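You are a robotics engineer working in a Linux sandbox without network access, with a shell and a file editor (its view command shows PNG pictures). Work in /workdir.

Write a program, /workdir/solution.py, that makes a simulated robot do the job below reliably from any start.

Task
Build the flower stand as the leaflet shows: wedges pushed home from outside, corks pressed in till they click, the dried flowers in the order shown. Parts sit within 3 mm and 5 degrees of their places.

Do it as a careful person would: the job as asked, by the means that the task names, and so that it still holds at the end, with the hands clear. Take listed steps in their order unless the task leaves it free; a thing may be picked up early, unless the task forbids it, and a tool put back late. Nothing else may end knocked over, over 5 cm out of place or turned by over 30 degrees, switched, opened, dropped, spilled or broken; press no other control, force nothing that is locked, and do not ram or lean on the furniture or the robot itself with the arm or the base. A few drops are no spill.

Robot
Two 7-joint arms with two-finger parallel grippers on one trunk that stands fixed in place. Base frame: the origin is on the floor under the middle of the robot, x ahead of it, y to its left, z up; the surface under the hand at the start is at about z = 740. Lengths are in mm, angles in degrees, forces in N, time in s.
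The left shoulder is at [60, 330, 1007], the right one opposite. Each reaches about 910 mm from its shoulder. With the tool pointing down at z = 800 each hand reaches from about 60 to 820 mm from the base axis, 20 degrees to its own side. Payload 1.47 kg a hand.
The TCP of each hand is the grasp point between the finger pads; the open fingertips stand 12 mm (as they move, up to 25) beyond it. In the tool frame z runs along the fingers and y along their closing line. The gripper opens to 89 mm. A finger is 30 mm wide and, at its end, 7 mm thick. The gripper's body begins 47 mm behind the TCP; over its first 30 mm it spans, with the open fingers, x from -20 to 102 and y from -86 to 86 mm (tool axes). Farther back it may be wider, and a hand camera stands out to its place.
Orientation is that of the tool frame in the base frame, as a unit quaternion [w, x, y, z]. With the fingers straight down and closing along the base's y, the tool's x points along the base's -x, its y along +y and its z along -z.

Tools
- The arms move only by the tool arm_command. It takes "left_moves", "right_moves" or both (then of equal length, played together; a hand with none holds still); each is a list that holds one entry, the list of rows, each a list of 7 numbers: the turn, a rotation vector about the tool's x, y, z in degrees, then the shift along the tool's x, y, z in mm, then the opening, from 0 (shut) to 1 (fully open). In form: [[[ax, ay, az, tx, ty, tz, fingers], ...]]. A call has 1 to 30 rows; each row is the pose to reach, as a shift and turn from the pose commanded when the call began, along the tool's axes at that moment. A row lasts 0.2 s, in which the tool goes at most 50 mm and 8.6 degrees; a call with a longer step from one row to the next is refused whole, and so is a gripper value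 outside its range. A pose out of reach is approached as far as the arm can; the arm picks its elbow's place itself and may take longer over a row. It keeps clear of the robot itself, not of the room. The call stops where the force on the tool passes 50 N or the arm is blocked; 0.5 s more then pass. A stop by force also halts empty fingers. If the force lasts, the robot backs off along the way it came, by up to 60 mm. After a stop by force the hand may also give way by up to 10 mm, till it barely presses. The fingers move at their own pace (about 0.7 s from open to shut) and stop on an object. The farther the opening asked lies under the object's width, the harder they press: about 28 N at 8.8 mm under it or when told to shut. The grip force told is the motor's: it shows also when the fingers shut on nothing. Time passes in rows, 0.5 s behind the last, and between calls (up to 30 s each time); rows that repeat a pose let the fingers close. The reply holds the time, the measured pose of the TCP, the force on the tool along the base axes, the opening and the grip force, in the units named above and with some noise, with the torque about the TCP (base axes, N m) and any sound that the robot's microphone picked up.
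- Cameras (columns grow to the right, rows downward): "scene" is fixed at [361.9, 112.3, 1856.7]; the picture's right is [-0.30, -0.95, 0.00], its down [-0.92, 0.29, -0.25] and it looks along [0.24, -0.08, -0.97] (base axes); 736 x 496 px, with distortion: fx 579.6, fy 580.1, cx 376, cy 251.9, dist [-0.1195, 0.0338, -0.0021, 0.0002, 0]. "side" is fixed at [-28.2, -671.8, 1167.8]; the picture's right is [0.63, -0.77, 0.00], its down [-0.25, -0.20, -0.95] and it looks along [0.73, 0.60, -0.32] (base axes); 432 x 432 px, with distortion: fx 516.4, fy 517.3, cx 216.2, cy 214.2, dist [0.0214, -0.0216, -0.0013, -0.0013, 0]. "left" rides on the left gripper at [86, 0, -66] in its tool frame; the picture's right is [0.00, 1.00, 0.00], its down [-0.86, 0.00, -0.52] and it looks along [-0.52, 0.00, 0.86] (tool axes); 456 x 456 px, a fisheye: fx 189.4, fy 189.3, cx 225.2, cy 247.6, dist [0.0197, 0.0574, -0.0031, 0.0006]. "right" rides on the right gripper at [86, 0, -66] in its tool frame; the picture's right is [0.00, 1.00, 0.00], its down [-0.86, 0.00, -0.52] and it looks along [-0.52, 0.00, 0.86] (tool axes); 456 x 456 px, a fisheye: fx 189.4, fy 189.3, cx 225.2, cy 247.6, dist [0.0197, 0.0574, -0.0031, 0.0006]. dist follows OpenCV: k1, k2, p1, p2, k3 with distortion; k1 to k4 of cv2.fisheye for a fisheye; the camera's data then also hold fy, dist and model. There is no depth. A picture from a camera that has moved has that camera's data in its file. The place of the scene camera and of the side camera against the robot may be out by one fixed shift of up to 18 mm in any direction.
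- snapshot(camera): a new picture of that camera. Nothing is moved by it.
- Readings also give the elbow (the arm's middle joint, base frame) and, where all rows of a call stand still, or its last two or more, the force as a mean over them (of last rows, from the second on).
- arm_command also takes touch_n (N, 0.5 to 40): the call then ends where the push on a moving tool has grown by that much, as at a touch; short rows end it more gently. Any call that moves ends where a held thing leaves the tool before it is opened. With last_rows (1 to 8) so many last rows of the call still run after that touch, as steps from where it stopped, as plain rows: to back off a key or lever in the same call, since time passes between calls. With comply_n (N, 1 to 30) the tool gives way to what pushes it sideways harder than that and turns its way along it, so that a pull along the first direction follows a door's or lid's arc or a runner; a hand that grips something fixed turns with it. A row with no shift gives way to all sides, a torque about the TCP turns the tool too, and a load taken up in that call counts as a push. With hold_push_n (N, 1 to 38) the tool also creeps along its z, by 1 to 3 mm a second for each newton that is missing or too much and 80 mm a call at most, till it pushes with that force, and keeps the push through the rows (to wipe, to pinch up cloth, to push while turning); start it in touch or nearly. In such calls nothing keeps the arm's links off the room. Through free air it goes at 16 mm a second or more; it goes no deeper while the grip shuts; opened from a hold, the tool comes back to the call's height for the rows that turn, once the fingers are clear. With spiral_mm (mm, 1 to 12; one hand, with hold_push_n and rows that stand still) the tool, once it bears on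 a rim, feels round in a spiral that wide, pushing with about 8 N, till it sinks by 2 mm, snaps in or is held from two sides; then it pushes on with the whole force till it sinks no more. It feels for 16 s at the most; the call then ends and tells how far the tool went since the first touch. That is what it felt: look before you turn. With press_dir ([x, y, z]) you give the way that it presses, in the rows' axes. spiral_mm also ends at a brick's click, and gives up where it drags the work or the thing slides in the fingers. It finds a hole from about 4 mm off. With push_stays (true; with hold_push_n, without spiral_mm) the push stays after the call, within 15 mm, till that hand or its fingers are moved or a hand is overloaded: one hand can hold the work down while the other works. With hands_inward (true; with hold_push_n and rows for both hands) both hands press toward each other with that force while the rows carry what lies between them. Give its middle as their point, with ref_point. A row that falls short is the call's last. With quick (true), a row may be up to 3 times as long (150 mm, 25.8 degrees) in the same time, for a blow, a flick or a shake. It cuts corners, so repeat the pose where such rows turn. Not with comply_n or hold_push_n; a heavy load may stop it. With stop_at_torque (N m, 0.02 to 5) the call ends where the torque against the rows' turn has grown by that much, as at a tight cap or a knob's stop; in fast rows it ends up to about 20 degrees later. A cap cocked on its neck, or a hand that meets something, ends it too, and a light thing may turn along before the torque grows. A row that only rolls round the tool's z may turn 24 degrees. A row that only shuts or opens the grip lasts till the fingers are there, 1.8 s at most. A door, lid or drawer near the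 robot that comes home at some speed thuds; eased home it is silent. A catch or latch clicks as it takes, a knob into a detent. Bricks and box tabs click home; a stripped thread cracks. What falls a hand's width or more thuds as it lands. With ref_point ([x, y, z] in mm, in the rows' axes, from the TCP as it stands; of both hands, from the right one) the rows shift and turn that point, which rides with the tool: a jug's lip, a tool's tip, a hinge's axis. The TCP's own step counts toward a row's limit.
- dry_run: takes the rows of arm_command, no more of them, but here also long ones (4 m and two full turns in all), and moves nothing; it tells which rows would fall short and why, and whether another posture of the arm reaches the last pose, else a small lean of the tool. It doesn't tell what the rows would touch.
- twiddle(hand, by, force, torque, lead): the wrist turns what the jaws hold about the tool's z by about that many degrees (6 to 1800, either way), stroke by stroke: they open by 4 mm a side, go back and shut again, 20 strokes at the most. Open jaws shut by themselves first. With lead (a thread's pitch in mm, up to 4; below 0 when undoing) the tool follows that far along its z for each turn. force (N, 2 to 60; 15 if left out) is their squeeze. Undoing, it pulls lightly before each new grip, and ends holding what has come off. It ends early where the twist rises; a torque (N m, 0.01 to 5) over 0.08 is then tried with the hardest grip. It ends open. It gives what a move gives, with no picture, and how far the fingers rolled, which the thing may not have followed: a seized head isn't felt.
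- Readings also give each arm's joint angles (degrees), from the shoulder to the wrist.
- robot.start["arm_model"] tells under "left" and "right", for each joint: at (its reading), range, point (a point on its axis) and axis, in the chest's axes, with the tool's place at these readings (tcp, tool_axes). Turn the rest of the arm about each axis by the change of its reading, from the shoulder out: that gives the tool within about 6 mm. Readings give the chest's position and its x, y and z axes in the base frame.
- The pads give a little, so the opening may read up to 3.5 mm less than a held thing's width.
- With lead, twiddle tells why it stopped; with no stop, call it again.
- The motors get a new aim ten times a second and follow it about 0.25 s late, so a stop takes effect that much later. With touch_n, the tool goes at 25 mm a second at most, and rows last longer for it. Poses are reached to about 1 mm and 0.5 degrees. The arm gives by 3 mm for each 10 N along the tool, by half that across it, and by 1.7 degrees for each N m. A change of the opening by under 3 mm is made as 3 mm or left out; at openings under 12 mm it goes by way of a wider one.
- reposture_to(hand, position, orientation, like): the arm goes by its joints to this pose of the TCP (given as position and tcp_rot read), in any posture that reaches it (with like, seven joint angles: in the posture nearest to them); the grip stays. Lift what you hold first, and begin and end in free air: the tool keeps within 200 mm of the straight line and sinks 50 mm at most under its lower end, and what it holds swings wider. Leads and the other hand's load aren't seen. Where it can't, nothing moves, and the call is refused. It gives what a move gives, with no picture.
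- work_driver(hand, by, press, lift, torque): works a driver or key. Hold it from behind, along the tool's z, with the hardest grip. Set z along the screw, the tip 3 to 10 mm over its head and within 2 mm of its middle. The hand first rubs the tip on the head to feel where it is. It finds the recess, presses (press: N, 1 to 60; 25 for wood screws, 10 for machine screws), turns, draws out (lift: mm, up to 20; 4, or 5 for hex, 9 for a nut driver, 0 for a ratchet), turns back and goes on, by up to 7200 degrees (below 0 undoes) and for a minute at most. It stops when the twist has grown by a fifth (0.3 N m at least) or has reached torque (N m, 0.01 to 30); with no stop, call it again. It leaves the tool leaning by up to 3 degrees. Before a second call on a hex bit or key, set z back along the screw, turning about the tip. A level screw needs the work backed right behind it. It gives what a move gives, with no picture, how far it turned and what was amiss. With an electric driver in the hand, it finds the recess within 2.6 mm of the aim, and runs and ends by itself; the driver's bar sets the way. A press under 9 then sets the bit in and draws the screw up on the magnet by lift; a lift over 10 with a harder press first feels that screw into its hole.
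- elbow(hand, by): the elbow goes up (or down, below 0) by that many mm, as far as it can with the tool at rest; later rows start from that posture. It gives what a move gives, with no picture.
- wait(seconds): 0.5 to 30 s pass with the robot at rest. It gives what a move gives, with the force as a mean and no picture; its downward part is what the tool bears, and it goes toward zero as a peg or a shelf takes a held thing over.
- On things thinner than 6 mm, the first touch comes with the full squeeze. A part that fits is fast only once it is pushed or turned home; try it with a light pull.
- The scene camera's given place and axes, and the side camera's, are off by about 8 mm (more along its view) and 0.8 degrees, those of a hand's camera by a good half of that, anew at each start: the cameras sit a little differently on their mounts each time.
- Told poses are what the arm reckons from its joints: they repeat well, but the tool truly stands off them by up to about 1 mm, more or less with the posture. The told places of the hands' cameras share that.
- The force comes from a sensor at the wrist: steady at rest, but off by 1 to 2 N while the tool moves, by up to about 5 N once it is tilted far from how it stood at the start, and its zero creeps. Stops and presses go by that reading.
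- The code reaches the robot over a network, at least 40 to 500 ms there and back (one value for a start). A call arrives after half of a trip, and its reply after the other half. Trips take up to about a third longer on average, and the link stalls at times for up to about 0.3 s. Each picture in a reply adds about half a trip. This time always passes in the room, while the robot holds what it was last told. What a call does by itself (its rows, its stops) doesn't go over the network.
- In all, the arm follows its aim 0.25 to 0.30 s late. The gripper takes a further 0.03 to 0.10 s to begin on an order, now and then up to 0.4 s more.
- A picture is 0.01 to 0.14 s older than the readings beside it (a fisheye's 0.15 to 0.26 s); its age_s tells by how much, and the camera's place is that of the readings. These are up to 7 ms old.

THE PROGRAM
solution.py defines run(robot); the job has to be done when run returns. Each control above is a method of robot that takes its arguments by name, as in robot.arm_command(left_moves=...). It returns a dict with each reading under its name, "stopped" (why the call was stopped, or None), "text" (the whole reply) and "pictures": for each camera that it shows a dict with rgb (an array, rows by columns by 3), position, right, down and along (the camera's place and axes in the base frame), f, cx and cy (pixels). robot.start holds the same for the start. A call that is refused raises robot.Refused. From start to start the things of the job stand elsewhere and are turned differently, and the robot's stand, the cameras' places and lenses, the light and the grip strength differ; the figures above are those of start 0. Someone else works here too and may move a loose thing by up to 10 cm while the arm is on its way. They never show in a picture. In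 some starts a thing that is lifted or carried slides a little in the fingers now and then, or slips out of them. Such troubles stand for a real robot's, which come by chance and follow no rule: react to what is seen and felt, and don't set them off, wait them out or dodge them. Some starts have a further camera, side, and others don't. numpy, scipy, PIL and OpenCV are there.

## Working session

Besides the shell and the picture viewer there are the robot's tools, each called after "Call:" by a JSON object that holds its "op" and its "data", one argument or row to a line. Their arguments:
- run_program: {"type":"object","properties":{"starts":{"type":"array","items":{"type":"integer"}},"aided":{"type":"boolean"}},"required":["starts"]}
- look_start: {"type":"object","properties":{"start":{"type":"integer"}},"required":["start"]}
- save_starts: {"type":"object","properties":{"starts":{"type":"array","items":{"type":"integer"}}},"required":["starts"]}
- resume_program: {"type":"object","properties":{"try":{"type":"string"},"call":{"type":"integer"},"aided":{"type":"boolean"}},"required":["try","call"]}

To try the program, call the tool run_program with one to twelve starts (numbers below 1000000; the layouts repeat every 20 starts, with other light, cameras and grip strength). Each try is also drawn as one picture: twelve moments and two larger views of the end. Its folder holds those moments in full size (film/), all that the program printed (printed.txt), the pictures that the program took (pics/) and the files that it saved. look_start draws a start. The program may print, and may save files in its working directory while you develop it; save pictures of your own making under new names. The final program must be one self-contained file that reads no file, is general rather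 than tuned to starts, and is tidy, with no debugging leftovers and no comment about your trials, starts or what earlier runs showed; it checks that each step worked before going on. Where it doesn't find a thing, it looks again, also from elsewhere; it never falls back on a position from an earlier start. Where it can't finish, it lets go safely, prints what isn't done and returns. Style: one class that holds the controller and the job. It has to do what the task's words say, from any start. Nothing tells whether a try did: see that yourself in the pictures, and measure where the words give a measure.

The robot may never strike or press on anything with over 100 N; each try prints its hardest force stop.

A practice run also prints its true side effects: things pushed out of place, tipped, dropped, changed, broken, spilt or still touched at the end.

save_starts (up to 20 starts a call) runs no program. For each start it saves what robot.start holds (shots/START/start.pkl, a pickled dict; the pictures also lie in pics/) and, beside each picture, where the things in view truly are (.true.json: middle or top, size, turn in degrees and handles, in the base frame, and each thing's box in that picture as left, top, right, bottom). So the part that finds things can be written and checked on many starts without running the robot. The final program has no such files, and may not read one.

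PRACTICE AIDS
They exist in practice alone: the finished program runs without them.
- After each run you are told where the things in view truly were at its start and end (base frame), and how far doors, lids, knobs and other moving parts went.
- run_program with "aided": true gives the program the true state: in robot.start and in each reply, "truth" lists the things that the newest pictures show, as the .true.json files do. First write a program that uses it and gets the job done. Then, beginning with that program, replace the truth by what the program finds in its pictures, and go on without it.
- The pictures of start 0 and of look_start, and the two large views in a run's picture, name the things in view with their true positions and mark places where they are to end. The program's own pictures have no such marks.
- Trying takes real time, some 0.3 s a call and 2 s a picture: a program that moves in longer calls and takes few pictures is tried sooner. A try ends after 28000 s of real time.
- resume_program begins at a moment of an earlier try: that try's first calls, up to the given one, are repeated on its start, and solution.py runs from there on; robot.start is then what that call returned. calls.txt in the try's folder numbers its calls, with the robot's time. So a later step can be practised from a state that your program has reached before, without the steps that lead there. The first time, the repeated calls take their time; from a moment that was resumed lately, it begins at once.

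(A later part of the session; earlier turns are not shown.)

```bash
cd /workdir; cat src/12_kit.py src/14_tint.py src/15_free.py src/30_arm.py
```

```text
# ---------------------------------------------------------------- the kit

TABLE, TABLE_EDGE = 740.0, 410.0
POST_X, ROW_Y, TUBE_X = 104.0, 18.0, (-66.0, -22.0, 22.0, 66.0)
TRAY_Y = (-84.0, -28.0, 28.0, 84.0)
ON_SIDE = [turn(Y, 90), turn(Y, -90)]
ON_FACE = [turn(X, 90), turn(X, -90)]


def rail_shape(colour, slot_width):
    holes = [hole(oblong(16.8, slot_width, 10, x)) for x in (-POST_X, POST_X)]
    holes += [hole(circle(25.4, 10, x)) for x in TUBE_X]
    return shape(colour, [block(244, 48, 0, 10)], holes=holes, spacing=4, order=2, levels=(0, 16))


def post_shape():
    profile = [(27, 0), (30, 1.5), (30, 16), (42, 16), (42, 36), (30, 36), (30, 71.5), (25, 74), (20, 74),
               (20, 105), (14, 108)]
    slot = np.array([[8, -3.4, 84], [8, 3.4, 84], [8, 3.4, 94.7], [8, -3.4, 94.7]])
    solids = [block(16, 30, 0, 72), block(16, 42, 16, 36), block(16, 20, 72, 106), block(16, 14, 106, 108)]
    return shape('oak', solids, [body(*[oblong(16, *ring) for ring in profile])],
                 [hole(slot, -X), hole(carry(turn(Z, 180), slot), X)], 2.5, [turn(Y, 90), turn(X, 90)], 2)


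def wedge_shape():
    rings = [oblong(top, 6, x, -top / 2) for top, x in ((7, -24), (10, 0), (20, 0), (20, 14))]
    solids = [block(14, 6, 0, 20, x=7), block(24, 6, 0, 7, x=-12), block(12, 6, 7, 8.5, x=-6)]
    return shape('walnut', solids, [body(*[carry(turn(Y, 90), ring) for ring in rings])], spacing=1.5,
                 rests=[*ON_FACE, turn(Y, 18), turn(Y, -18), turn(X, 180) @ turn(Y, -28)],
                 levels=(0, 8, 90))


def stem_shape(colour, length, width, head):
    """A dried flower of that length, with a head of that width and height."""
    angles = np.radians(np.linspace(-80, 80, 9))
    bloom = turned(*zip(width * np.cos(angles), length - head / 2 + head / 2 * np.sin(angles)))
    stalk = turned((3, 0), (3, length - head))
    stalk.facets = stalk.facets[:0]
    solids = [rod(3, 0, length - head), rod(0.55 * width, length - head + 1, length - 1),
              rod(0.9 * width, length - 0.7 * head, length - 0.3 * head)]
    model = shape(colour, solids, [bloom, stalk], spacing=4, rests=[turn(Y, 85)], order=24)
    model.corners = np.r_[model.corners, circle(3, 0)]
    model.neck, model.radius = length - head, length
    return model


SHAPES = {
    'rail tray': shape('slate', [block(260, 240, 0, 8), *[block(45, 31.5, 8, 24.8, x, -80) for x in (-65, 65)],
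                                 *[block(8, 140, 8, 16, x, 42.5) for x in (-44, 44)]], spacing=6, levels=[0]),
    'parts tray': shape('slate', [block(260, 240, 0, 8), block(35, 202, 8, 20, -35), block(41, 208, 8, 39, 35),
                                  block(19, 188, 8, 47, 100), block(20, 71, 8, 13.5, -100),
                                  *[block(20, 52, 8, 13.5, -100, y) for y in (-82, 82)]], spacing=6, levels=[0],
                        holes=[hole(circle(width, z, x, y))
                               for width, z, x in ((19.5, 20, -35), (25.8, 39, 35)) for y in TRAY_Y]),
    'plinth': shape('oak', [block(244, 100, 0, 22)], spacing=4, levels=[0],
                    holes=[*[hole(oblong(16.3, 30.3, 22, x, ROW_Y)) for x in (-POST_X, POST_X)],
                           hole(oblong(57.6, 5, 22, 0, -38))]),
    'dark rail': rail_shape('walnut', 30.6),
    'pale rail': rail_shape('oak', 20.4),
    'post': post_shape(),
    'wedge': wedge_shape(),
    'tube': shape('glass', [rod(25, 7, 92), rod(18, 1, 7)], spacing=3, rests=[turn(Y, 90), turn(Y, 72)], order=24,
                  bodies=[turned((9, 0), (15.5, 1.2), (20.5, 3.8), (23.8, 7.3), (25, 11.5), (25, 92))]),
    'cork': shape('oak', [rod(28, 0, 11), rod(19, -10, 0)], [turned((17, -10), (21, -6), (21, 0), (28, 0), (28, 11))],
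                  [hole(circle(12.3, 11))], 3, [turn(Y, 62), turn(Y, 180)], 24, (0, 8, 10)),
    'lavender': stem_shape('purple', 164, 14.5, 44),
    'billy button': stem_shape('yellow', 143, 23.5, 24),
    'globe amaranth': stem_shape('crimson', 144, 20.5, 25),
    'bunny tail': stem_shape('cream', 156, 19.5, 36),
    'sign': shape('slate', [block(56, 4, 0, 30)], rests=ON_FACE),
}
FLAT_THINGS = ('rail tray', 'parts tray', 'plinth')
FLOWERS = ('lavender', 'billy button', 'globe amaranth', 'bunny tail')
KIT = ('plinth', 'pale rail', 'dark rail', 'parts tray', 'rail tray', 'post', 'post', 'billy button', 'lavender',
       'globe amaranth', 'bunny tail', *['cork'] * 4, 'wedge', 'wedge', *['tube'] * 4, 'sign')


# ---------------------------------------------------------------- colours

SHADES = np.array([[0.33, 0.34, 0.33], [1, -1, 0], [-0.5, -0.5, 1]], np.float32)
TINTS = np.array([[1, 0, -1], [-0.5, 1, -0.5], [0, 1, 0]], np.float32)


def above(limit, softness, warm=0.0, green=0.0, light=0.0):
    """A soft bound on a pixel's tints, which are logarithms measured against the table's colour."""
    return np.array([warm, green, light, -limit], np.float32) / softness


def below(limit, softness, **tints):
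    return -above(limit, softness, **tints)


COLOURS = {
    'oak': [above(0.17, 0.07, warm=1), above(-0.025, 0.015, green=1, warm=-0.06), below(0.2, 0.04, green=1)],
    'walnut': [above(0.09, 0.05, warm=1), below(-0.017, 0.012, green=1, warm=-0.04), above(-0.18, 0.04, green=1),
               below(-0.1, 0.2, light=1)],
    'glass': [above(0.028, 0.015, green=1), above(0.035, 0.015, green=1, warm=-0.2), below(0.2, 0.04, green=1)],
    'slate': [below(-0.075, 0.04, warm=1, light=0.03), below(0.035, 0.015, green=1), above(-0.06, 0.02, green=1)],
    'purple': [below(-0.13, 0.05, green=1), below(0.1, 0.1, warm=1)],
    'yellow': [above(0.22, 0.06, green=1), above(0.5, 0.1, warm=1)],
    'crimson': [below(-0.2, 0.06, green=1), above(0.25, 0.1, warm=1)],
    'cream': [above(0.018, 0.01, green=1), above(0.01, 0.04, warm=1), below(0.3, 0.05, warm=1)],
}

STAGES = [(5, True), (3, True), (3, False), (2, False), (1.5, False)]
GLASS_STAGES = [(5, True), (4, True), (3, True), (2, True)]


def among(thing, things):
    return any(thing is other for other in things)


def freedom(members, frame, shifts, turns):
    """A way for things or views to move together in a fit, with the spread to expect along the frame's axes."""
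    return Record(members=members, frame=frame, motion=pose(), spread=np.r_[shifts * np.ones(3), turns * np.ones(3)])


def fingertip(opening):
    """How far the fingertips stand beyond the TCP at this opening."""
    return np.sqrt(55 ** 2 - (opening / 2 - 9) ** 2) - 30


@lru_cache(maxsize=None)
def gripper_shape(opening):
    tip, half = fingertip(opening), opening / 2
    solids = [block(64, 106, -150, -47, x=7), block(34, 34, -80, -44, x=94), block(30, 44, -128, -82, x=-47)]
    for side in (-1, 1):
        solids += [block(32, 7, tip - 42, tip, y=side * (half + 3.5)),
                   block(16, 7, tip - 42, tip - 6, y=side * (half + 10.5)),
                   block(32, 22, tip - 54, tip - 36, y=side * (half + 12)),
                   block(32, 38, -50, tip - 52, y=side * (half + 19))]
    solids = np.array(solids, float)
    return Record(solids=solids, middle=np.array([15.0, 0, -60]), radius=125.0)
    # ------------------------------------------------------------ kinematics

    def read_arm(self, hand):
        start = self.robot.start
        model = start['arm_model'][hand]
        chest = pose(start['chest position'], np.array(start['chest axes']).T)
        axes = unit(np.array(model['axis']) @ chest[:3, :3].T)
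        return Record(at=np.array(model['at']), range=np.array(model['range']), axes=axes,
                      skew=np.cross(np.eye(3), axes[:, None]), points=carry(chest, model['point']),
                      tool=self.tool(hand))

    def forward(self, hand, joints):
        """Tool axes, TCP, joint axes and joint points for each row of joint angles."""
        arm = self.arms[hand]
        change = np.radians(joints - arm.at)[..., None, None]
        turns = np.eye(3) + np.sin(change) * arm.skew + (1 - np.cos(change)) * (arm.skew @ arm.skew)
        frame, offset = np.tile(np.eye(3), (len(joints), 1, 1)), np.zeros((len(joints), 3))
        axes, points = [], []
        for k in range(7):
            axes.append(frame @ arm.axes[k])
            points.append(frame @ arm.points[k] + offset)
            frame = frame @ turns[:, k]
            offset = points[k] - frame @ arm.points[k]
        return (frame @ arm.tool[:3, :3], frame @ arm.tool[:3, 3] + offset,
                np.stack(axes, 1), np.stack(points, 1))

    @staticmethod
    def strain(joints):
        """How awkward postures are, and the slope of that by joint."""
        beyond = joints - np.clip(joints, EASY_JOINTS[0], EASY_JOINTS[1])
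        return ((joints ** 2) @ JOINT_WEIGHTS + (beyond ** 2).sum(-1) / 200,
                2 * joints * JOINT_WEIGHTS + beyond / 100)

    def upright_posture(self, hand, poses):
        """A first guess at the joints: elbow up, arm in one plane, the last joint turned to suit."""
        arm = self.arms[hand]
        wrist = poses[:, :3, 3] - 240 * poses[:, :3, 2] - arm.points[0]
        joints = np.tile([0.0, 20, 0, 95, 0, 70, 0], (len(poses), 1))
        joints[:, 0] = heading(wrist.T) * arm.axes[0, 2]
        frame, _, axes, _ = self.forward(hand, joints)
        rest = frame.transpose(0, 2, 1) @ poses[:, :3, :3]
        roll = np.degrees(np.arctan2(rest[:, 1, 0] - rest[:, 0, 1], rest[:, 0, 0] + rest[:, 1, 1]))
        joints[:, 6] = roll * np.sum(axes[:, 6] * frame[:, :, 2], -1)
        return joints

    def postures(self, hand, poses, like=None):
        """Joint angles for each pose, and their strain: infinite where the pose is out of reach."""
        poses = np.asarray(poses)
        joints = self.upright_posture(hand, poses) if like is None else np.zeros((len(poses), 7)) + like
        for step in range(22):
            frame, tcp, axes, points = self.forward(hand, joints)
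            twist = Rotation.from_matrix(poses[:, :3, :3] @ frame.transpose(0, 2, 1)).as_rotvec()
            error = np.concatenate([(poses[:, :3, 3] - tcp) / 300, twist], 1)
            columns = np.concatenate([np.cross(axes, tcp[:, None] - points) / 300, axes], 2)
            rows = columns.transpose(0, 2, 1)
            drift = np.zeros_like(joints)
            if like is None and step < 16:
                drift = np.clip(-self.strain(joints)[1], -0.25, 0.25)
            wanted = error[..., None] - rows @ drift[..., None]
            change = drift + (columns @ np.linalg.solve(rows @ columns + 4e-4 * np.eye(6), wanted))[..., 0]
            change /= np.maximum(1, np.abs(change).max(1, keepdims=True) / 0.45)
            joints = np.clip(joints + np.degrees(change), JOINT_LIMITS[0], JOINT_LIMITS[1])
            if like is not None and norm(error).max() < 1e-3:
                break
        return joints, np.where(norm(error) < 4e-3, self.strain(joints)[0], np.inf)
```

```bash
cd /workdir; cat src/40_see.py
```

```text
    # ------------------------------------------------------------ cameras

    def take_view(self, hand, picture):
        """A hand camera's picture, with the camera's pose as the calibrated mount gives it."""
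        left, _, right = np.linalg.svd(np.c_[picture['right'], picture['down'], picture['along']])
        self.mounts.setdefault(hand, inverse(self.tool(hand)) @ pose(picture['position'], left @ right))
        rgb = cv2.GaussianBlur(picture['rgb'].astype(np.float32), (0, 0), 0.6)
        gripper = Record(pose=self.tool(hand), shape=gripper_shape(round(self.state[hand + '_grip_width'])))
        view = Record(hand=hand, pose=gripper.pose @ self.mounts[hand], lens=picture, rgb=rgb, gripper=gripper,
                      shades=cv2.transform(rgb, SHADES) / np.percentile(rgb[60:280, 80:-80], 80), colours={})
        if hand not in self.rays:
            self.rays[hand] = self.pixel_rays(view)
        return view

    def pixel_rays(self, view):
        """The rays of every second pixel in the camera's axes; they are zero outside the picture's circle."""
        lens, (rows, columns) = view.lens, view.rgb.shape[:2]
        pixels = np.stack(np.meshgrid(np.arange(0.5, columns, 2), np.arange(0.5, rows, 2)), -1)
        flat = (pixels - (lens['cx'], lens['cy'])) / (lens['f'], lens['fy'])
        angles = np.linspace(0, 1.5, 300)
        angle = np.interp(norm(flat), angles * np.polyval([*lens['dist'][::-1], 1], angles ** 2), angles)[..., None]
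        rays = np.concatenate([unit(flat) * np.sin(angle), np.cos(angle)], -1)
        return (rays * self.in_picture(view, pixels)[..., None]).astype(np.float32)

    @staticmethod
    def project(view, points):
        lens, camera = view.lens, view.pose.astype(points.dtype)
        local = (points - camera[:3, 3]) @ camera[:3, :3]
        off_axis = np.sqrt(local[..., 0] ** 2 + local[..., 1] ** 2) + 1e-6
        angle = np.minimum(np.arctan2(off_axis, local[..., 2]), 1.5)
        (k1, k2, k3, k4), square = map(float, lens['dist']), angle * angle
        scale = angle * (1 + square * (k1 + square * (k2 + square * (k3 + square * k4)))) / off_axis
        return np.stack([lens['f'] * scale * local[..., 0] + lens['cx'],
                         lens['fy'] * scale * local[..., 1] + lens['cy']], -1).astype(np.float32)

    @staticmethod
    def in_picture(view, pixels):
        size = np.array(view.rgb.shape[1::-1])
        return ((norm(pixels - (view.lens['cx'], view.lens['cy'])) < 0.5 * size[0])
                & (pixels > 5).all(-1) & (pixels < size - 6).all(-1))

    @staticmethod
    def depth(eye, rays, things, margin):
        """How far each ray from the eye goes before it meets one of the things."""
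        result = np.full(len(rays), np.inf)
        for thing in things:
            toward = carry(thing.pose, thing.shape.middle) - eye
            along = rays @ toward
            gap = toward @ toward - (thing.shape.radius + 4) ** 2
            near = gap < np.maximum(along, 0) ** 2
            if near.any():
                result[near] = np.minimum(result[near], first_hit(
                    thing.shape.solids, carry(inverse(thing.pose), eye), rays[near] @ thing.pose[:3, :3], margin))
        return result

    def balance_white(self, hand, views):
        """Takes the commonest bright colour that the camera saw on the table for neutral."""
        ground = np.stack(np.meshgrid(np.arange(430.0, 830, 8), np.arange(-600.0, 600, 8), TABLE), -1).reshape(-1, 3)
        colours = []
        for view in views:
            pixels = self.project(view, ground)
            column, row = pixels[self.in_picture(view, pixels) & (pixels[:, 1] < 290)].astype(int).T
            colours.append(view.rgb[row, column] + 1)
        colours = np.concatenate(colours)
        colours = colours[(colours[:, 1] > np.percentile(colours[:, 1], 40)) & (colours.max(1) < 250)]
        tints = np.log(colours) @ TINTS[:2].T
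        alike = np.ones(len(tints), bool)
        for _ in range(4):
            alike = (np.abs(tints - np.median(tints[alike], 0)) < (0.1, 0.03)).all(1)
        self.whites[hand] = np.median(colours[alike], 0).astype(np.float32)

    def colour_map(self, view, colour):
        """How much each pixel speaks for (1) or against (-1) that colour."""
        if not view.colours:
            smooth = cv2.GaussianBlur(view.rgb, (0, 0), 0.7) / self.whites[view.hand]
            view.tints = cv2.transform(np.log(smooth + 0.03), TINTS)
        if colour not in view.colours:
            bounds = cv2.split(cv2.transform(view.tints, np.array(COLOURS[colour])))
            votes = np.clip(np.minimum.reduce(bounds), -1, 1)
            bleeds = colour in ('oak', 'yellow', 'crimson')
            view.colours[colour] = (votes + cv2.erode(votes, None)) / 2 if bleeds else votes
        return view.colours[colour]

    # ------------------------------------------------------------ fitting models to pictures

    def visible_edges(self, view, thing, others):
        """The edge samples of the thing that the view should show, and how far each can be trusted."""
        model, eye = thing.shape.edges, view.pose[:3, 3]
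        rays = model.points - carry(inverse(thing.pose), eye)
        distance = norm(rays)
        rays = rays / distance[:, None]
        facing = -dot(model.normals, rays[:, None])
        wide = model.widths * facing * (view.lens['f'] / distance)[:, None]
        outline = (facing[:, 0] > 0) != (facing[:, 1] > 0)
        crease = ~model.smooth & (facing > 0).all(1)
        chosen = np.flatnonzero((outline | crease) & (np.abs(dot(rays, model.tangents)) < 0.95))
        chosen = chosen[self.in_picture(view, self.project(view, carry(thing.pose, model.points[chosen])))]
        world = rays[chosen] @ thing.pose[:3, :3].T
        free = np.minimum(self.depth(eye, world, [thing, *others], -0.7), self.depth(eye, world, [view.gripper], 2.0))
        chosen = chosen[free > distance[chosen]]
        narrow = ~model.smooth & (np.where(outline, wide.max(1), wide.min(1)) < 3.5)
        trust = np.where(narrow, np.where(outline, 0.4, 0.15), 1.0)
        return Record(view=view, thing=thing, chosen=chosen, outline=outline[chosen], trust=trust[chosen])

    def measure_edges(self, edges, reach, by_colour):
        """Finds how many pixels each edge sample lies from the edge in the picture, and how clear that is."""
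        view, model, place = edges.view, edges.thing.shape.edges, edges.thing.pose
        points, tangents = carry(place, model.points[edges.chosen]), model.tangents[edges.chosen] @ place[:3, :3].T
        rays = points - view.pose[:3, 3]
        across = unit(np.cross(rays, tangents))
        across *= np.sign(dot(across, model.normals[edges.chosen].sum(1) @ place[:3, :3].T))[:, None]
        pixel = norm(rays)[:, None] / view.lens['f']
        at = self.project(view, points)
        step = self.project(view, points + pixel * across) - at
        aside = 1.3 * unit(self.project(view, points + pixel * tangents) - at)
        offsets = np.arange(-reach - 1.5, reach + 1.6, 0.5, dtype=np.float32)
        line = at[:, None] + offsets[:, None] * step[:, None]
        picture = self.colour_map(view, edges.thing.shape.colour) if by_colour else view.shades
        strips = [cv2.remap(picture, line + side * aside[:, None], None, cv2.INTER_LINEAR) for side in (-1, 0, 1)]
        profile = sum(strips) / 3
        if by_colour:
            slope = np.maximum(profile[:, :-4] - profile[:, 4:], 0) * edges.outline[:, None] * 0.3
        else:
            slope = norm(profile[:, 4:] - profile[:, :-4])
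        peaks = (slope[:, 1:-1] >= slope[:, :-2]) & (slope[:, 1:-1] > slope[:, 2:])
        best = 1 + np.argmax(peaks * np.sqrt(slope[:, 1:-1]) * np.exp(-(offsets[3:-3] / reach) ** 2), 1)
        rows = np.arange(len(best))
        before, top, after = (slope[rows, best + k] for k in (-1, 0, 1))
        edges.offset = offsets[best + 2] + 0.25 * np.clip((after - before) / (2 * top - before - after + 1e-6), -1, 1)
        slant = 0 if by_colour else norm((strips[2] - strips[0])[rows, best + 2])
        edges.clear = peaks[rows, best - 1] * top ** 2 / (top ** 2 + 2 * slant ** 2 + 0.05 ** 2)
        edges.points, edges.across = points, across / pixel

    def fit(self, things, views, freedoms, stages, others=()):
        """Moves things and cameras, as far as the freedoms let them, till the models' edges lie on the pictures'.

        Returns the edge samples as last measured.
        """
        spread = np.concatenate([freedom.spread for freedom in freedoms])
        total, samples = np.zeros(len(spread)), []
        for number, (reach, by_colour) in enumerate(stages):
            if number % 2 == 0:
                samples = [self.visible_edges(view, thing, [other for other in (*things, *others) if other is not thing])
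                           for view in views for thing in things]
                samples = [edges for edges in samples if len(edges.chosen)]
            if not samples:
                break
            for edges in samples:
                self.measure_edges(edges, reach, by_colour)
            slopes = np.concatenate([np.concatenate([self.edge_slopes(edges, freedom) for freedom in freedoms], 1)
                                     for edges in samples])
            offsets = np.concatenate([edges.offset for edges in samples])
            weights = np.concatenate([edges.clear * edges.trust for edges in samples])
            change = np.zeros(len(spread))
            for scale in (reach, reach / 2, reach / 3, reach / 3):
                weighted = slopes.T * (weights / (1 + ((offsets - slopes @ change) / scale) ** 2) ** 2)
                change = np.linalg.solve(weighted @ slopes + np.diag(spread ** -2.0),
                                         weighted @ offsets - total / spread ** 2)
            total += change
            for edges, moves in zip(samples, np.split(slopes @ change, np.cumsum([len(e.chosen) for e in samples]))):
                edges.offset -= moves
            for freedom, twist in zip(freedoms, change.reshape(-1, 6)):
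                motion = pose(twist[:3]) @ turn(twist[3:], 1)
                freedom.motion = freedom.motion @ motion
                for member in freedom.members:
                    frame = member.pose if freedom.frame is None else freedom.frame
                    member.pose = frame @ motion @ inverse(frame) @ member.pose
                if freedom.frame is not None:
                    freedom.frame = moved(freedom.frame, freedom.frame[:3, :3] @ twist[:3])
        return samples

    @staticmethod
    def agreement(samples, things):
        """The share of the things' edges that the pictures bear out."""
        samples = [edges for edges in samples if among(edges.thing, things)]
        borne = sum(edges.trust @ (edges.clear * np.exp(-edges.offset ** 2)) for edges in samples)
        return borne / (sum(edges.trust.sum() for edges in samples) + 5)

    @staticmethod
    def edge_slopes(edges, freedom):
        """How many pixels the edge samples move for each mm and degree of a freedom."""
        for member, sign in ((edges.thing, 1), (edges.view, -1)):
            if among(member, freedom.members):
                frame = member.pose if freedom.frame is None else freedom.frame
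                across = sign * edges.across @ frame[:3, :3]
                return np.c_[across, np.radians(np.cross(carry(inverse(frame), edges.points), across))]
        return np.zeros((len(edges.chosen), 6))
```

```bash
cd /workdir; cat src/45_find.py src/50_world.py; cat tmp/base.py tmp/det.py run2.sh
```

```text
    # ------------------------------------------------------------ searching pictures for things

    def cover(self, view, things, afresh=True):
        """Marks in the view how far away known things are, and which colour they account for."""
        eye, rays = view.pose[:3, 3], (self.rays[view.hand] @ view.pose[:3, :3].T).reshape(-1, 3)
        if afresh:
            to_table = (TABLE - eye[2]) / np.minimum(rays[:, 2], -1e-3)
            view.range = np.where(rays.any(1), self.depth(eye, rays, [view.gripper], 2.0), 0)
            beyond = eye[0] + to_table * rays[:, 0] < TABLE_EDGE
            view.accounted = {colour: beyond & (colour in ('oak', 'walnut', 'slate', 'cream')) for colour in COLOURS}
        for thing in things:
            depth = self.depth(eye, rays, [thing], 2.0)
            view.range = np.minimum(view.range, depth + 4)
            view.accounted[thing.shape.colour] |= depth < np.inf

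    def votes(self, view, colour, points):
        """Whether the view shows that colour at the points (1) or not (-1), and whether they are hidden from it."""
        rows, columns = view.rgb.shape[:2]
        pixels = self.project(view, points) + 0.5
        column = np.clip(pixels[..., 0], 0, columns - 1).astype(np.int32)
        row = np.clip(pixels[..., 1], 0, rows - 1).astype(np.int32)
        coarse = (row >> 1) * self.rays[view.hand].shape[1] + (column >> 1)
        distance = norm(points - view.pose[:3, 3].astype(points.dtype))
        seen, sharpness = view.range[coarse] > distance, np.minimum(1, 300 / distance) ** 4
        vote = self.colour_map(view, colour)[row, column]
        return sharpness * np.where(seen & ~(view.accounted[colour][coarse] & (vote > 0)), vote, 0), sharpness * ~seen

    def silhouette(self, model, poses, views, step=1):
        """For each pose, how much more of the thing's area shows its colour than not, and how much of it counts."""
        poses, (gain, counted) = poses.astype(np.float32), np.zeros((2, len(poses)))
        points = carry_all(poses, model.faces.points[::step].astype(np.float32))
        normals = step * model.faces.normals[::step].astype(np.float32) @ poses[:, :3, :3].transpose(0, 2, 1)
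        for view in views:
            areas = np.maximum(dot(normals, unit(view.pose[:3, 3].astype(np.float32) - points)), 0)
            vote, hidden = self.votes(view, model.colour, points)
            gain += dot(areas, vote - 0.1 * hidden)
            counted += dot(areas, np.abs(vote))
        return gain, counted

    def coloured_points(self, colour, views, points):
        """Those of the points at which the views agree on that colour."""
        votes = np.array([self.votes(view, colour, points)[0] for view in views])
        return points[votes.sum(0) > 0.4 * np.abs(votes).sum(0) + min(0.7, 0.3 * len(views))]

    def best_views(self, views, point, count):
        """The nearest views that have the point in the picture."""
        views = [view for view in views if self.in_picture(view, self.project(view, point))]
        return sorted(views, key=lambda view: norm(view.pose[:3, 3] - point))[:count]

    def guess_poses(self, kind, rest, seeds, count):
        """Random poses in that way of resting which put some point of the thing on one of the seeds."""
        model, random = SHAPES[kind], self.random
        poses = motions(np.zeros((count, 3)), np.outer(random.uniform(0, 360, count), Z)) @ rest
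        anchors = model.middle + 0.8 * (random.choice(model.faces.points, count) - model.middle)
        poses[:, :3, 3] = random.choice(seeds, count) - dot(poses[:, :3, :3], anchors[:, None])
        lowest = poses[:, 2, 3] + carry(rest, model.corners)[:, 2].min()
        level = TABLE + model.levels[np.abs(lowest[:, None] - TABLE - model.levels).argmin(1)]
        poses[:, 2, 3] += np.where((lowest < level + 10) | (kind in FLAT_THINGS), level - lowest, 0)
        return poses

    def climb(self, kind, poses, views, sizes, tilting):
        """Improves each pose by random steps of falling size, for the thing's silhouette to match the views."""
        model, trials = SHAPES[kind], 20
        for size in sizes:
            steps = self.random.normal(size=(len(poses), trials, 6)) * self.random.random((len(poses), trials, 1))
            steps[:, 0] = steps[:, :trials // 2, 2:5] = 0
            steps = size * model.span * steps.reshape(-1, 6) * [1, 1, kind not in FLAT_THINGS, tilting, tilting, 1]
            tried = np.repeat(poses, trials, 0)
            middles = carry_all(tried, model.middle[None])[:, 0]
            tried[:, :3, 3] -= middles
            tried = motions(middles + steps[:, :3], steps[:, 3:] * 80 / model.span) @ tried
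            tried[:, 2, 3] += np.maximum(0, TABLE - carry_all(tried, model.corners)[..., 2].min(1))
            gains = self.silhouette(model, tried, views, 2 if size > 0.1 else 1)[0].reshape(-1, trials)
            poses = tried[np.arange(len(poses)) * trials + gains.argmax(1)]
        order = np.argsort(-gains.max(1))
        return poses[order], gains.max(1)[order]

    @staticmethod
    def distinct(model, poses, share=0.5):
        """The poses without those that are much like an earlier one."""
        kept = []
        for place in poses:
            corners = carry_all(place @ model.symmetries, model.corners)
            if all(norm(corners - carry(other, model.corners)).max(1).min() > share * model.span for other in kept):
                kept.append(place)
        return np.array(kept)

    @staticmethod
    def at_rest(kind, place):
        """The pose of rest on a level surface that is near this pose, if there is one."""
        model = SHAPES[kind]
        ups = (model.rests[:, None] @ model.symmetries)[..., 2, :3].reshape(-1, 3)
        if len(model.symmetries) > 2:
            ups = (model.rests @ turn(Z, 180 - heading(place[2])))[:, 2, :3]
        up = ups[np.argmax(ups @ place[2, :3])]
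        if up @ place[2, :3] > np.cos(np.radians(6 + 150 / model.span)):
            place = about(carry(place, model.middle), tip_onto(place[:3, :3] @ up, Z)) @ place
            gaps = TABLE + model.levels - carry(place, model.corners)[:, 2].min()
            if np.abs(gaps).min() < 5:
                return moved(place, Z * gaps[np.abs(gaps).argmin()])
        return None

    def try_pose(self, kind, place, level, views, others, loose=1.0):
        """Fits a thing to the views from this pose, level or free to tilt, and scores how well it then agrees."""
        thing = Record(kind=kind, shape=SHAPES[kind], pose=place, level=level)
        frame = pose(carry(place, thing.shape.middle))
        shifts, turns = ((3, 3, 0.2), (0.05, 0.05, 6)) if level else (3, 6)
        free = freedom([thing], frame, loose * np.array(shifts), loose * np.array(turns))
        samples = self.fit([thing], views, [free], GLASS_STAGES if kind == 'tube' else STAGES, others)
        gain, counted = self.silhouette(thing.shape, thing.pose[None], views)
        thing.fill, thing.edges = gain[0] / (counted[0] + 30), self.agreement(samples, [thing])
        thing.score = thing.edges + 0.3 * thing.fill + 0.07 * level - 0.15 * (thing.pose[2, 2] < -0.5)
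        return thing

    def best_fit(self, kind, seeds, views, others):
        """The pose in which a thing of that kind best accounts for the coloured points."""
        model, flat, poses = SHAPES[kind], kind in FLAT_THINGS, []
        for rest in model.rests:
            guesses = self.guess_poses(kind, rest, seeds, 300)
            poses += list(guesses[np.argsort(-self.silhouette(model, guesses, views, 3)[0])[:4]])
        poses, gains = self.climb(kind, np.array(poses), views, (0.35, 0.25, 0.2, 0.12), False)
        poses = self.distinct(model, poses[gains >= gains[0] - 0.5 * abs(gains[0])])[:6]
        flips = [turn(Z, angle) for angle in (90, 180, 270)] if flat else [turn(axis, 180) for axis in (X, Y, Z)]
        poses = self.distinct(model, [*poses, *[poses[0] @ about(model.middle, flip) for flip in flips]])
        poses, gains = self.climb(kind, poses, views, (0.2, 0.12, 0.08, 0.05), False)
        if not flat:
            tilted, more = self.climb(kind, poses[:3], views, (0.25, 0.2, 0.15, 0.1, 0.07, 0.05), True)
            poses, gains = np.r_[poses, tilted], np.r_[gains, more]
        fits = []
        for place in self.distinct(model, poses[gains >= gains.max() - 0.25 * abs(gains.max())], 0.25)[:8]:
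            if not flat:
                fits.append(self.try_pose(kind, place, False, views, others))
                place = self.at_rest(kind, fits[-1].pose)
            if place is not None:
                fits.append(self.try_pose(kind, place, True, views, others))
        return max(fits, key=lambda thing: thing.score)

    def search(self, kind, count, views, known, points):
        """Looks among the points for so many things of a kind that are none of the known things."""
        model, found, doubtful = SHAPES[kind], [], []
        seeds = self.coloured_points(model.colour, views, points)
        for _ in range(count + 4):
            if len(found) == count or len(seeds) < 2:
                break
            crowd = cKDTree(seeds).query_ball_point(seeds, model.span, return_length=True)
            middle = seeds[np.argmax(crowd * np.interp(seeds[:, 0], (780, 860), (1, 0.1)))]
            near = norm(seeds - middle) < 1.2 * model.span
            chosen = self.best_views(views, middle.astype(float), 10 if kind in FLAT_THINGS else 6)
            thing = self.best_fit(kind, seeds[near], chosen, [*known, *found])
            self.log('search', kind, len(seeds), near.sum(), carry(thing.pose, model.middle).round(1), 'fill %.2f edges %.2f' % (thing.fill, thing.edges), thing.level)  #DBG
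            if thing.fill > 0.4 and thing.edges > self.sure:
                found.append(thing)
                for view in views:
                    self.cover(view, [thing], afresh=False)
                seeds = self.coloured_points(model.colour, views, seeds)
            else:
                doubtful += [thing] * bool(thing.fill > 0.3 and thing.edges > 0.6 * self.sure)
                seeds = seeds[~near]
        for thing in sorted(doubtful, key=lambda each: -each.score):
            if len(found) < count and all(norm(self.middle(thing) - self.middle(other)) > model.span for other in found):
                found.append(thing)
                for view in views:
                    self.cover(view, [thing], afresh=False)
        return found

    @staticmethod
    def middle(thing):
        return carry(thing.pose, thing.shape.middle)

    # ------------------------------------------------------------ keeping track of where things are

    def known(self, *left_out):
        return [thing for thing in self.things if thing.pose is not None and not among(thing, left_out)]

    def of_kind(self, kind):
        return [thing for thing in self.things if thing.kind == kind]

    def stand(self):
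        """The plinth and all that has been put on it."""
        return [self.plinth, *[thing for thing in self.things if thing.seat is not None]]

    def search_points(self, kind, around, reach):
        """A grid of the points within reach of a place that a thing of that kind might fill."""
        model = SHAPES[kind]
        heights = {round(level + z - carry(rest, model.corners)[:, 2].min()) for rest in model.rests
                   for level in model.levels[:2] for z in [carry(rest, model.middle)[2]]}
        if kind in ('post', 'tube'):
            heights |= {25, 80}
        if reach < 400 and kind not in FLAT_THINGS:
            heights |= {30, 45, 60, 80, 100, 120, 135}
        step = np.clip(model.span / 6, 4, 12)
        points = np.stack(np.meshgrid(np.arange(TABLE_EDGE, 890, step), np.arange(-700, 600, step),
                                      TABLE + np.array(sorted(heights))), -1).reshape(-1, 3)
        return points[norm(points[:, :2] - around[:2]) < reach].astype(np.float32)

    def find_lost(self, views, around, reach, kinds=KIT):
        """Searches the views, within reach of a place, for the things whose whereabouts are unknown."""
        for view in views:
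            self.cover(view, self.known())
        for kind in dict.fromkeys(kinds):
            lost = [thing for thing in self.of_kind(kind) if thing.pose is None]
            found = self.sign_in_holder(views) if kind == 'sign' and lost else []
            if lost and not found:
                found = self.search(kind, len(lost), views, self.known(), self.search_points(kind, around, reach))
            for thing, match in zip(lost, found):
                thing.pose, thing.level = match.pose, match.level

    def sign_in_holder(self, views):
        """The sign has the tray's colour, so on the tray it is told by its edges alone."""
        tray = self.of_kind('parts tray')[0]
        if tray.pose is None:
            return []
        place = tray.pose @ shift(-100, 0, 8) @ turn(Z, -90)
        views = self.best_views(views, place[:3, 3], 4)
        sign = Record(shape=SHAPES['sign'], pose=place, level=True)
        samples = self.fit([sign], views, [freedom([sign], place, (1, 0.4, 0.1), (1, 0.1, 0.5))], STAGES[2:], self.known())
        self.log('sign', self.agreement(samples, [sign]), self.lettering(sign.pose, views), self.lettering(sign.pose @ turn(Z, 180), views))  #DBG
        return [sign] if self.agreement(samples, [sign]) > 0.2 else []

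    def lettering(self, place, views):
        """How much the face that a sign in this pose turns to the front varies in brightness."""
        points = carry(place, np.stack(np.meshgrid(np.arange(-22.0, 23), -2, np.arange(11.0, 26)), -1).reshape(-1, 3))
        facing = [unit(view.pose[:3, 3] - place[:3, 3]) @ -place[:3, 1] for view in views]
        view = views[np.argmax(facing)]
        return np.log(cv2.remap(view.rgb, self.project(view, points)[None], None, cv2.INTER_LINEAR) + 5)[..., 1].std() if max(facing) > 0.25 else 0.0

    def calibrate(self, views):
        """Finds the large things and, by them, how the cameras truly sit on the hands."""
        large = self.things[:5]
        for hand in HANDS:
            self.balance_white(hand, [view for view in views if view.hand == hand])
        for self.sure, stages in ((0.0, [(reach, True) for reach in (12, 10, 8, 6, 4, 3)]),
                                  (0.4, [(reach, False) for reach in (5, 4, 3, 2, 2, 1.5)])):
            for thing in self.things:
                thing.pose = None
            self.find_lost(views, np.zeros(3), np.inf, [thing.kind for thing in large])
            mounts = [freedom([view for view in views if view.hand == hand], None, 6, 0.7) for hand in HANDS]
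            shakes = [freedom([view], None, 0.3, 0.08) for view in views]
            places = [freedom([thing], thing.pose, (8, 8, 0.05), (0.02, 0.02, 3)) for thing in self.known()]
            self.fit(self.known(), views, mounts + shakes + places, stages)
            for hand, mount in zip(HANDS, mounts):
                self.mounts[hand] = self.mounts[hand] @ mount.motion
from dev import *
import os
np.set_printoptions(suppress=True,linewidth=200,precision=2)
m=load(['00_head','10_build','12_kit','14_tint','15_free'],['40_see','45_find','50_world'])
globals().update({k:v for k,v in vars(m).items() if not k.startswith('_')})
KIND={'stand plinth':'plinth','stepped post':'post','glass tube':'tube','slate sign':'sign'}
def flat(tr):
    tr=tr['things'] if isinstance(tr,dict) and 'things' in tr else tr
    if isinstance(tr,dict): tr=[t for v in tr.values() for t in (v['things'] if isinstance(v,dict) else v)]
    return tr or []
def from_truth(tr):
    out=[]
    for t in tr:
        k=KIND.get(t['name'],t['name'].replace(' stem','')); S=SHAPES[k]
        if any(o.kind==k and o.t['centre']==t['centre'] for o in out): continue
        mid=(S.corners.min(0)+S.corners.max(0))/2
        out.append(Record(kind=k,shape=S,t=t,pose=pose(t['centre'])@turn(Z,t['yaw'])@shift(*-mid),upright=t['tilt']<=2))
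    g=lambda k:[o for o in out if o.kind==k][0]
    out.append(Record(kind='rail tray',shape=SHAPES['rail tray'],pose=g('pale rail').pose@shift(z=-16),upright=True,t=None))
    out.append(Record(kind='parts tray',shape=SHAPES['parts tray'],pose=g('sign').pose@turn(Z,90)@shift(100,0,-8),upright=True,t=None))
    return out
BIG=('plinth','dark rail','pale rail','rail tray','parts tray')
STARTS=[0,1,3,5,7,9,12,14,15,16,17,18]
def calibrated(s,path=None):
    import truth
    if path is None: shots=pickle.load(open(f'runs/005_start{s}/shots.pkl','rb'))[0][:8]
    else: shots=[o for o in pickle.load(open(path,'rb')) if o[0] in HANDS]
    d=D(); d.mounts={}; d.rays={}; d.whites={}; d.random=np.random.default_rng(0); d.log=lambda *a:d.lines.append(' '.join(map(str,a))); d.lines=[]; d.sure=.4; V=[]
    for c,pic,state,*_ in shots: d.state=state; V.append(d.take_view(c,pic))
    for h in HANDS:
        if any(v.hand==h for v in V): d.balance_white(h,[v for v in V if v.hand==h])
    th=from_truth(truth.things(s)); big=[t for t in th if t.kind in BIG]
    F=[freedom([t],t.pose,[3,3,.05],[.02,.02,2]) for t in big]+[freedom([v for v in V if v.hand==h],None,6,.7) for h in HANDS]+[freedom([v],None,.4,.1) for v in V]
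    d.fit(big,V,F,[(r,False) for r in (9,7,5,4,3,2,2,1.5)])
    return d,V,th
exec(open('tmp/base.py').read())
import truth
for s in map(int,sys.argv[1:]):
    shots=pickle.load(open(f'runs/005_start{s}/shots.pkl','rb'))[0][:8]
    d=D(); d.mounts={}; d.rays={}; d.whites={}; d.random=np.random.default_rng(0); d.lines=[]; d.log=lambda *a:d.lines.append(' '.join(map(str,a))); V=[]
    d.things=[Record(kind=k,shape=SHAPES[k],pose=None,seat=None,level=True) for k in KIT]
    for c,pic,state,*_ in shots: d.state=state; V.append(d.take_view(c,pic))
    t0=time.time(); d.calibrate(V); t1=time.time(); d.find_lost(V,np.zeros(3),np.inf); t2=time.time()
    th=from_truth(truth.things(s)); line=f'{s}: {t1-t0:.1f}s {t2-t1:.1f}s'; worst=0
    for o in d.things:
        if o.pose is None: line+=f' | {o.kind} LOST'; continue
        S=o.shape; c=carry(o.pose,(S.corners.min(0)+S.corners.max(0))/2); tilt=np.degrees(np.arccos(np.clip(o.pose[2,2],-1,1))); T=[t for t in th if t.kind==o.kind]
        if o.kind=='cork':
            if not o.level or tilt>70: line+=f' | cork {c.round()} t{tilt:.0f}'
            continue
        if T[0].t is None:
            e=norm((o.pose-T[0].pose)[:3,3]); y=norm(turn_between(o.pose,T[0].pose)); et=0
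        else:
            t=min(T,key=lambda t:norm(c-t.t['centre'])); e=norm(c-t.t['centre']); et=tilt-t.t['tilt']; n=360/len(S.symmetries)
            y=(heading(o.pose[:,0])-t.t['yaw']+n/2)%n-n/2 if n>20 and t.t['tilt']<45 else 0
        if e>1.6 or abs(y)>3 or abs(et)>3: line+=f" | {o.kind} e{e:.1f} y{y:.0f} t{tilt:.0f}({et:+.0f}){'L' if o.level else 'F'}"
    print(line); open(f'tmp/det{s}.txt','w').write('\n'.join(d.lines))
#!/bin/bash
# run2.sh script args... : split args over two processes
f=$1; shift; a=(); b=(); i=0; for x in "$@"; do if ((i%2)); then b+=($x); else a+=($x); fi; ((i++)); done
export OMP_NUM_THREADS=1 OPENBLAS_NUM_THREADS=1
python3 -c "import sys; sys.path.insert(0,'.'); exec(open('$f').read())" "${a[@]}" > tmp/o1.txt 2>&1 &
sleep 1; python3 -c "import sys; sys.path.insert(0,'.'); exec(open('$f').read())" "${b[@]}" > tmp/o2.txt 2>&1; wait; cat tmp/o1.txt tmp/o2.txt
```

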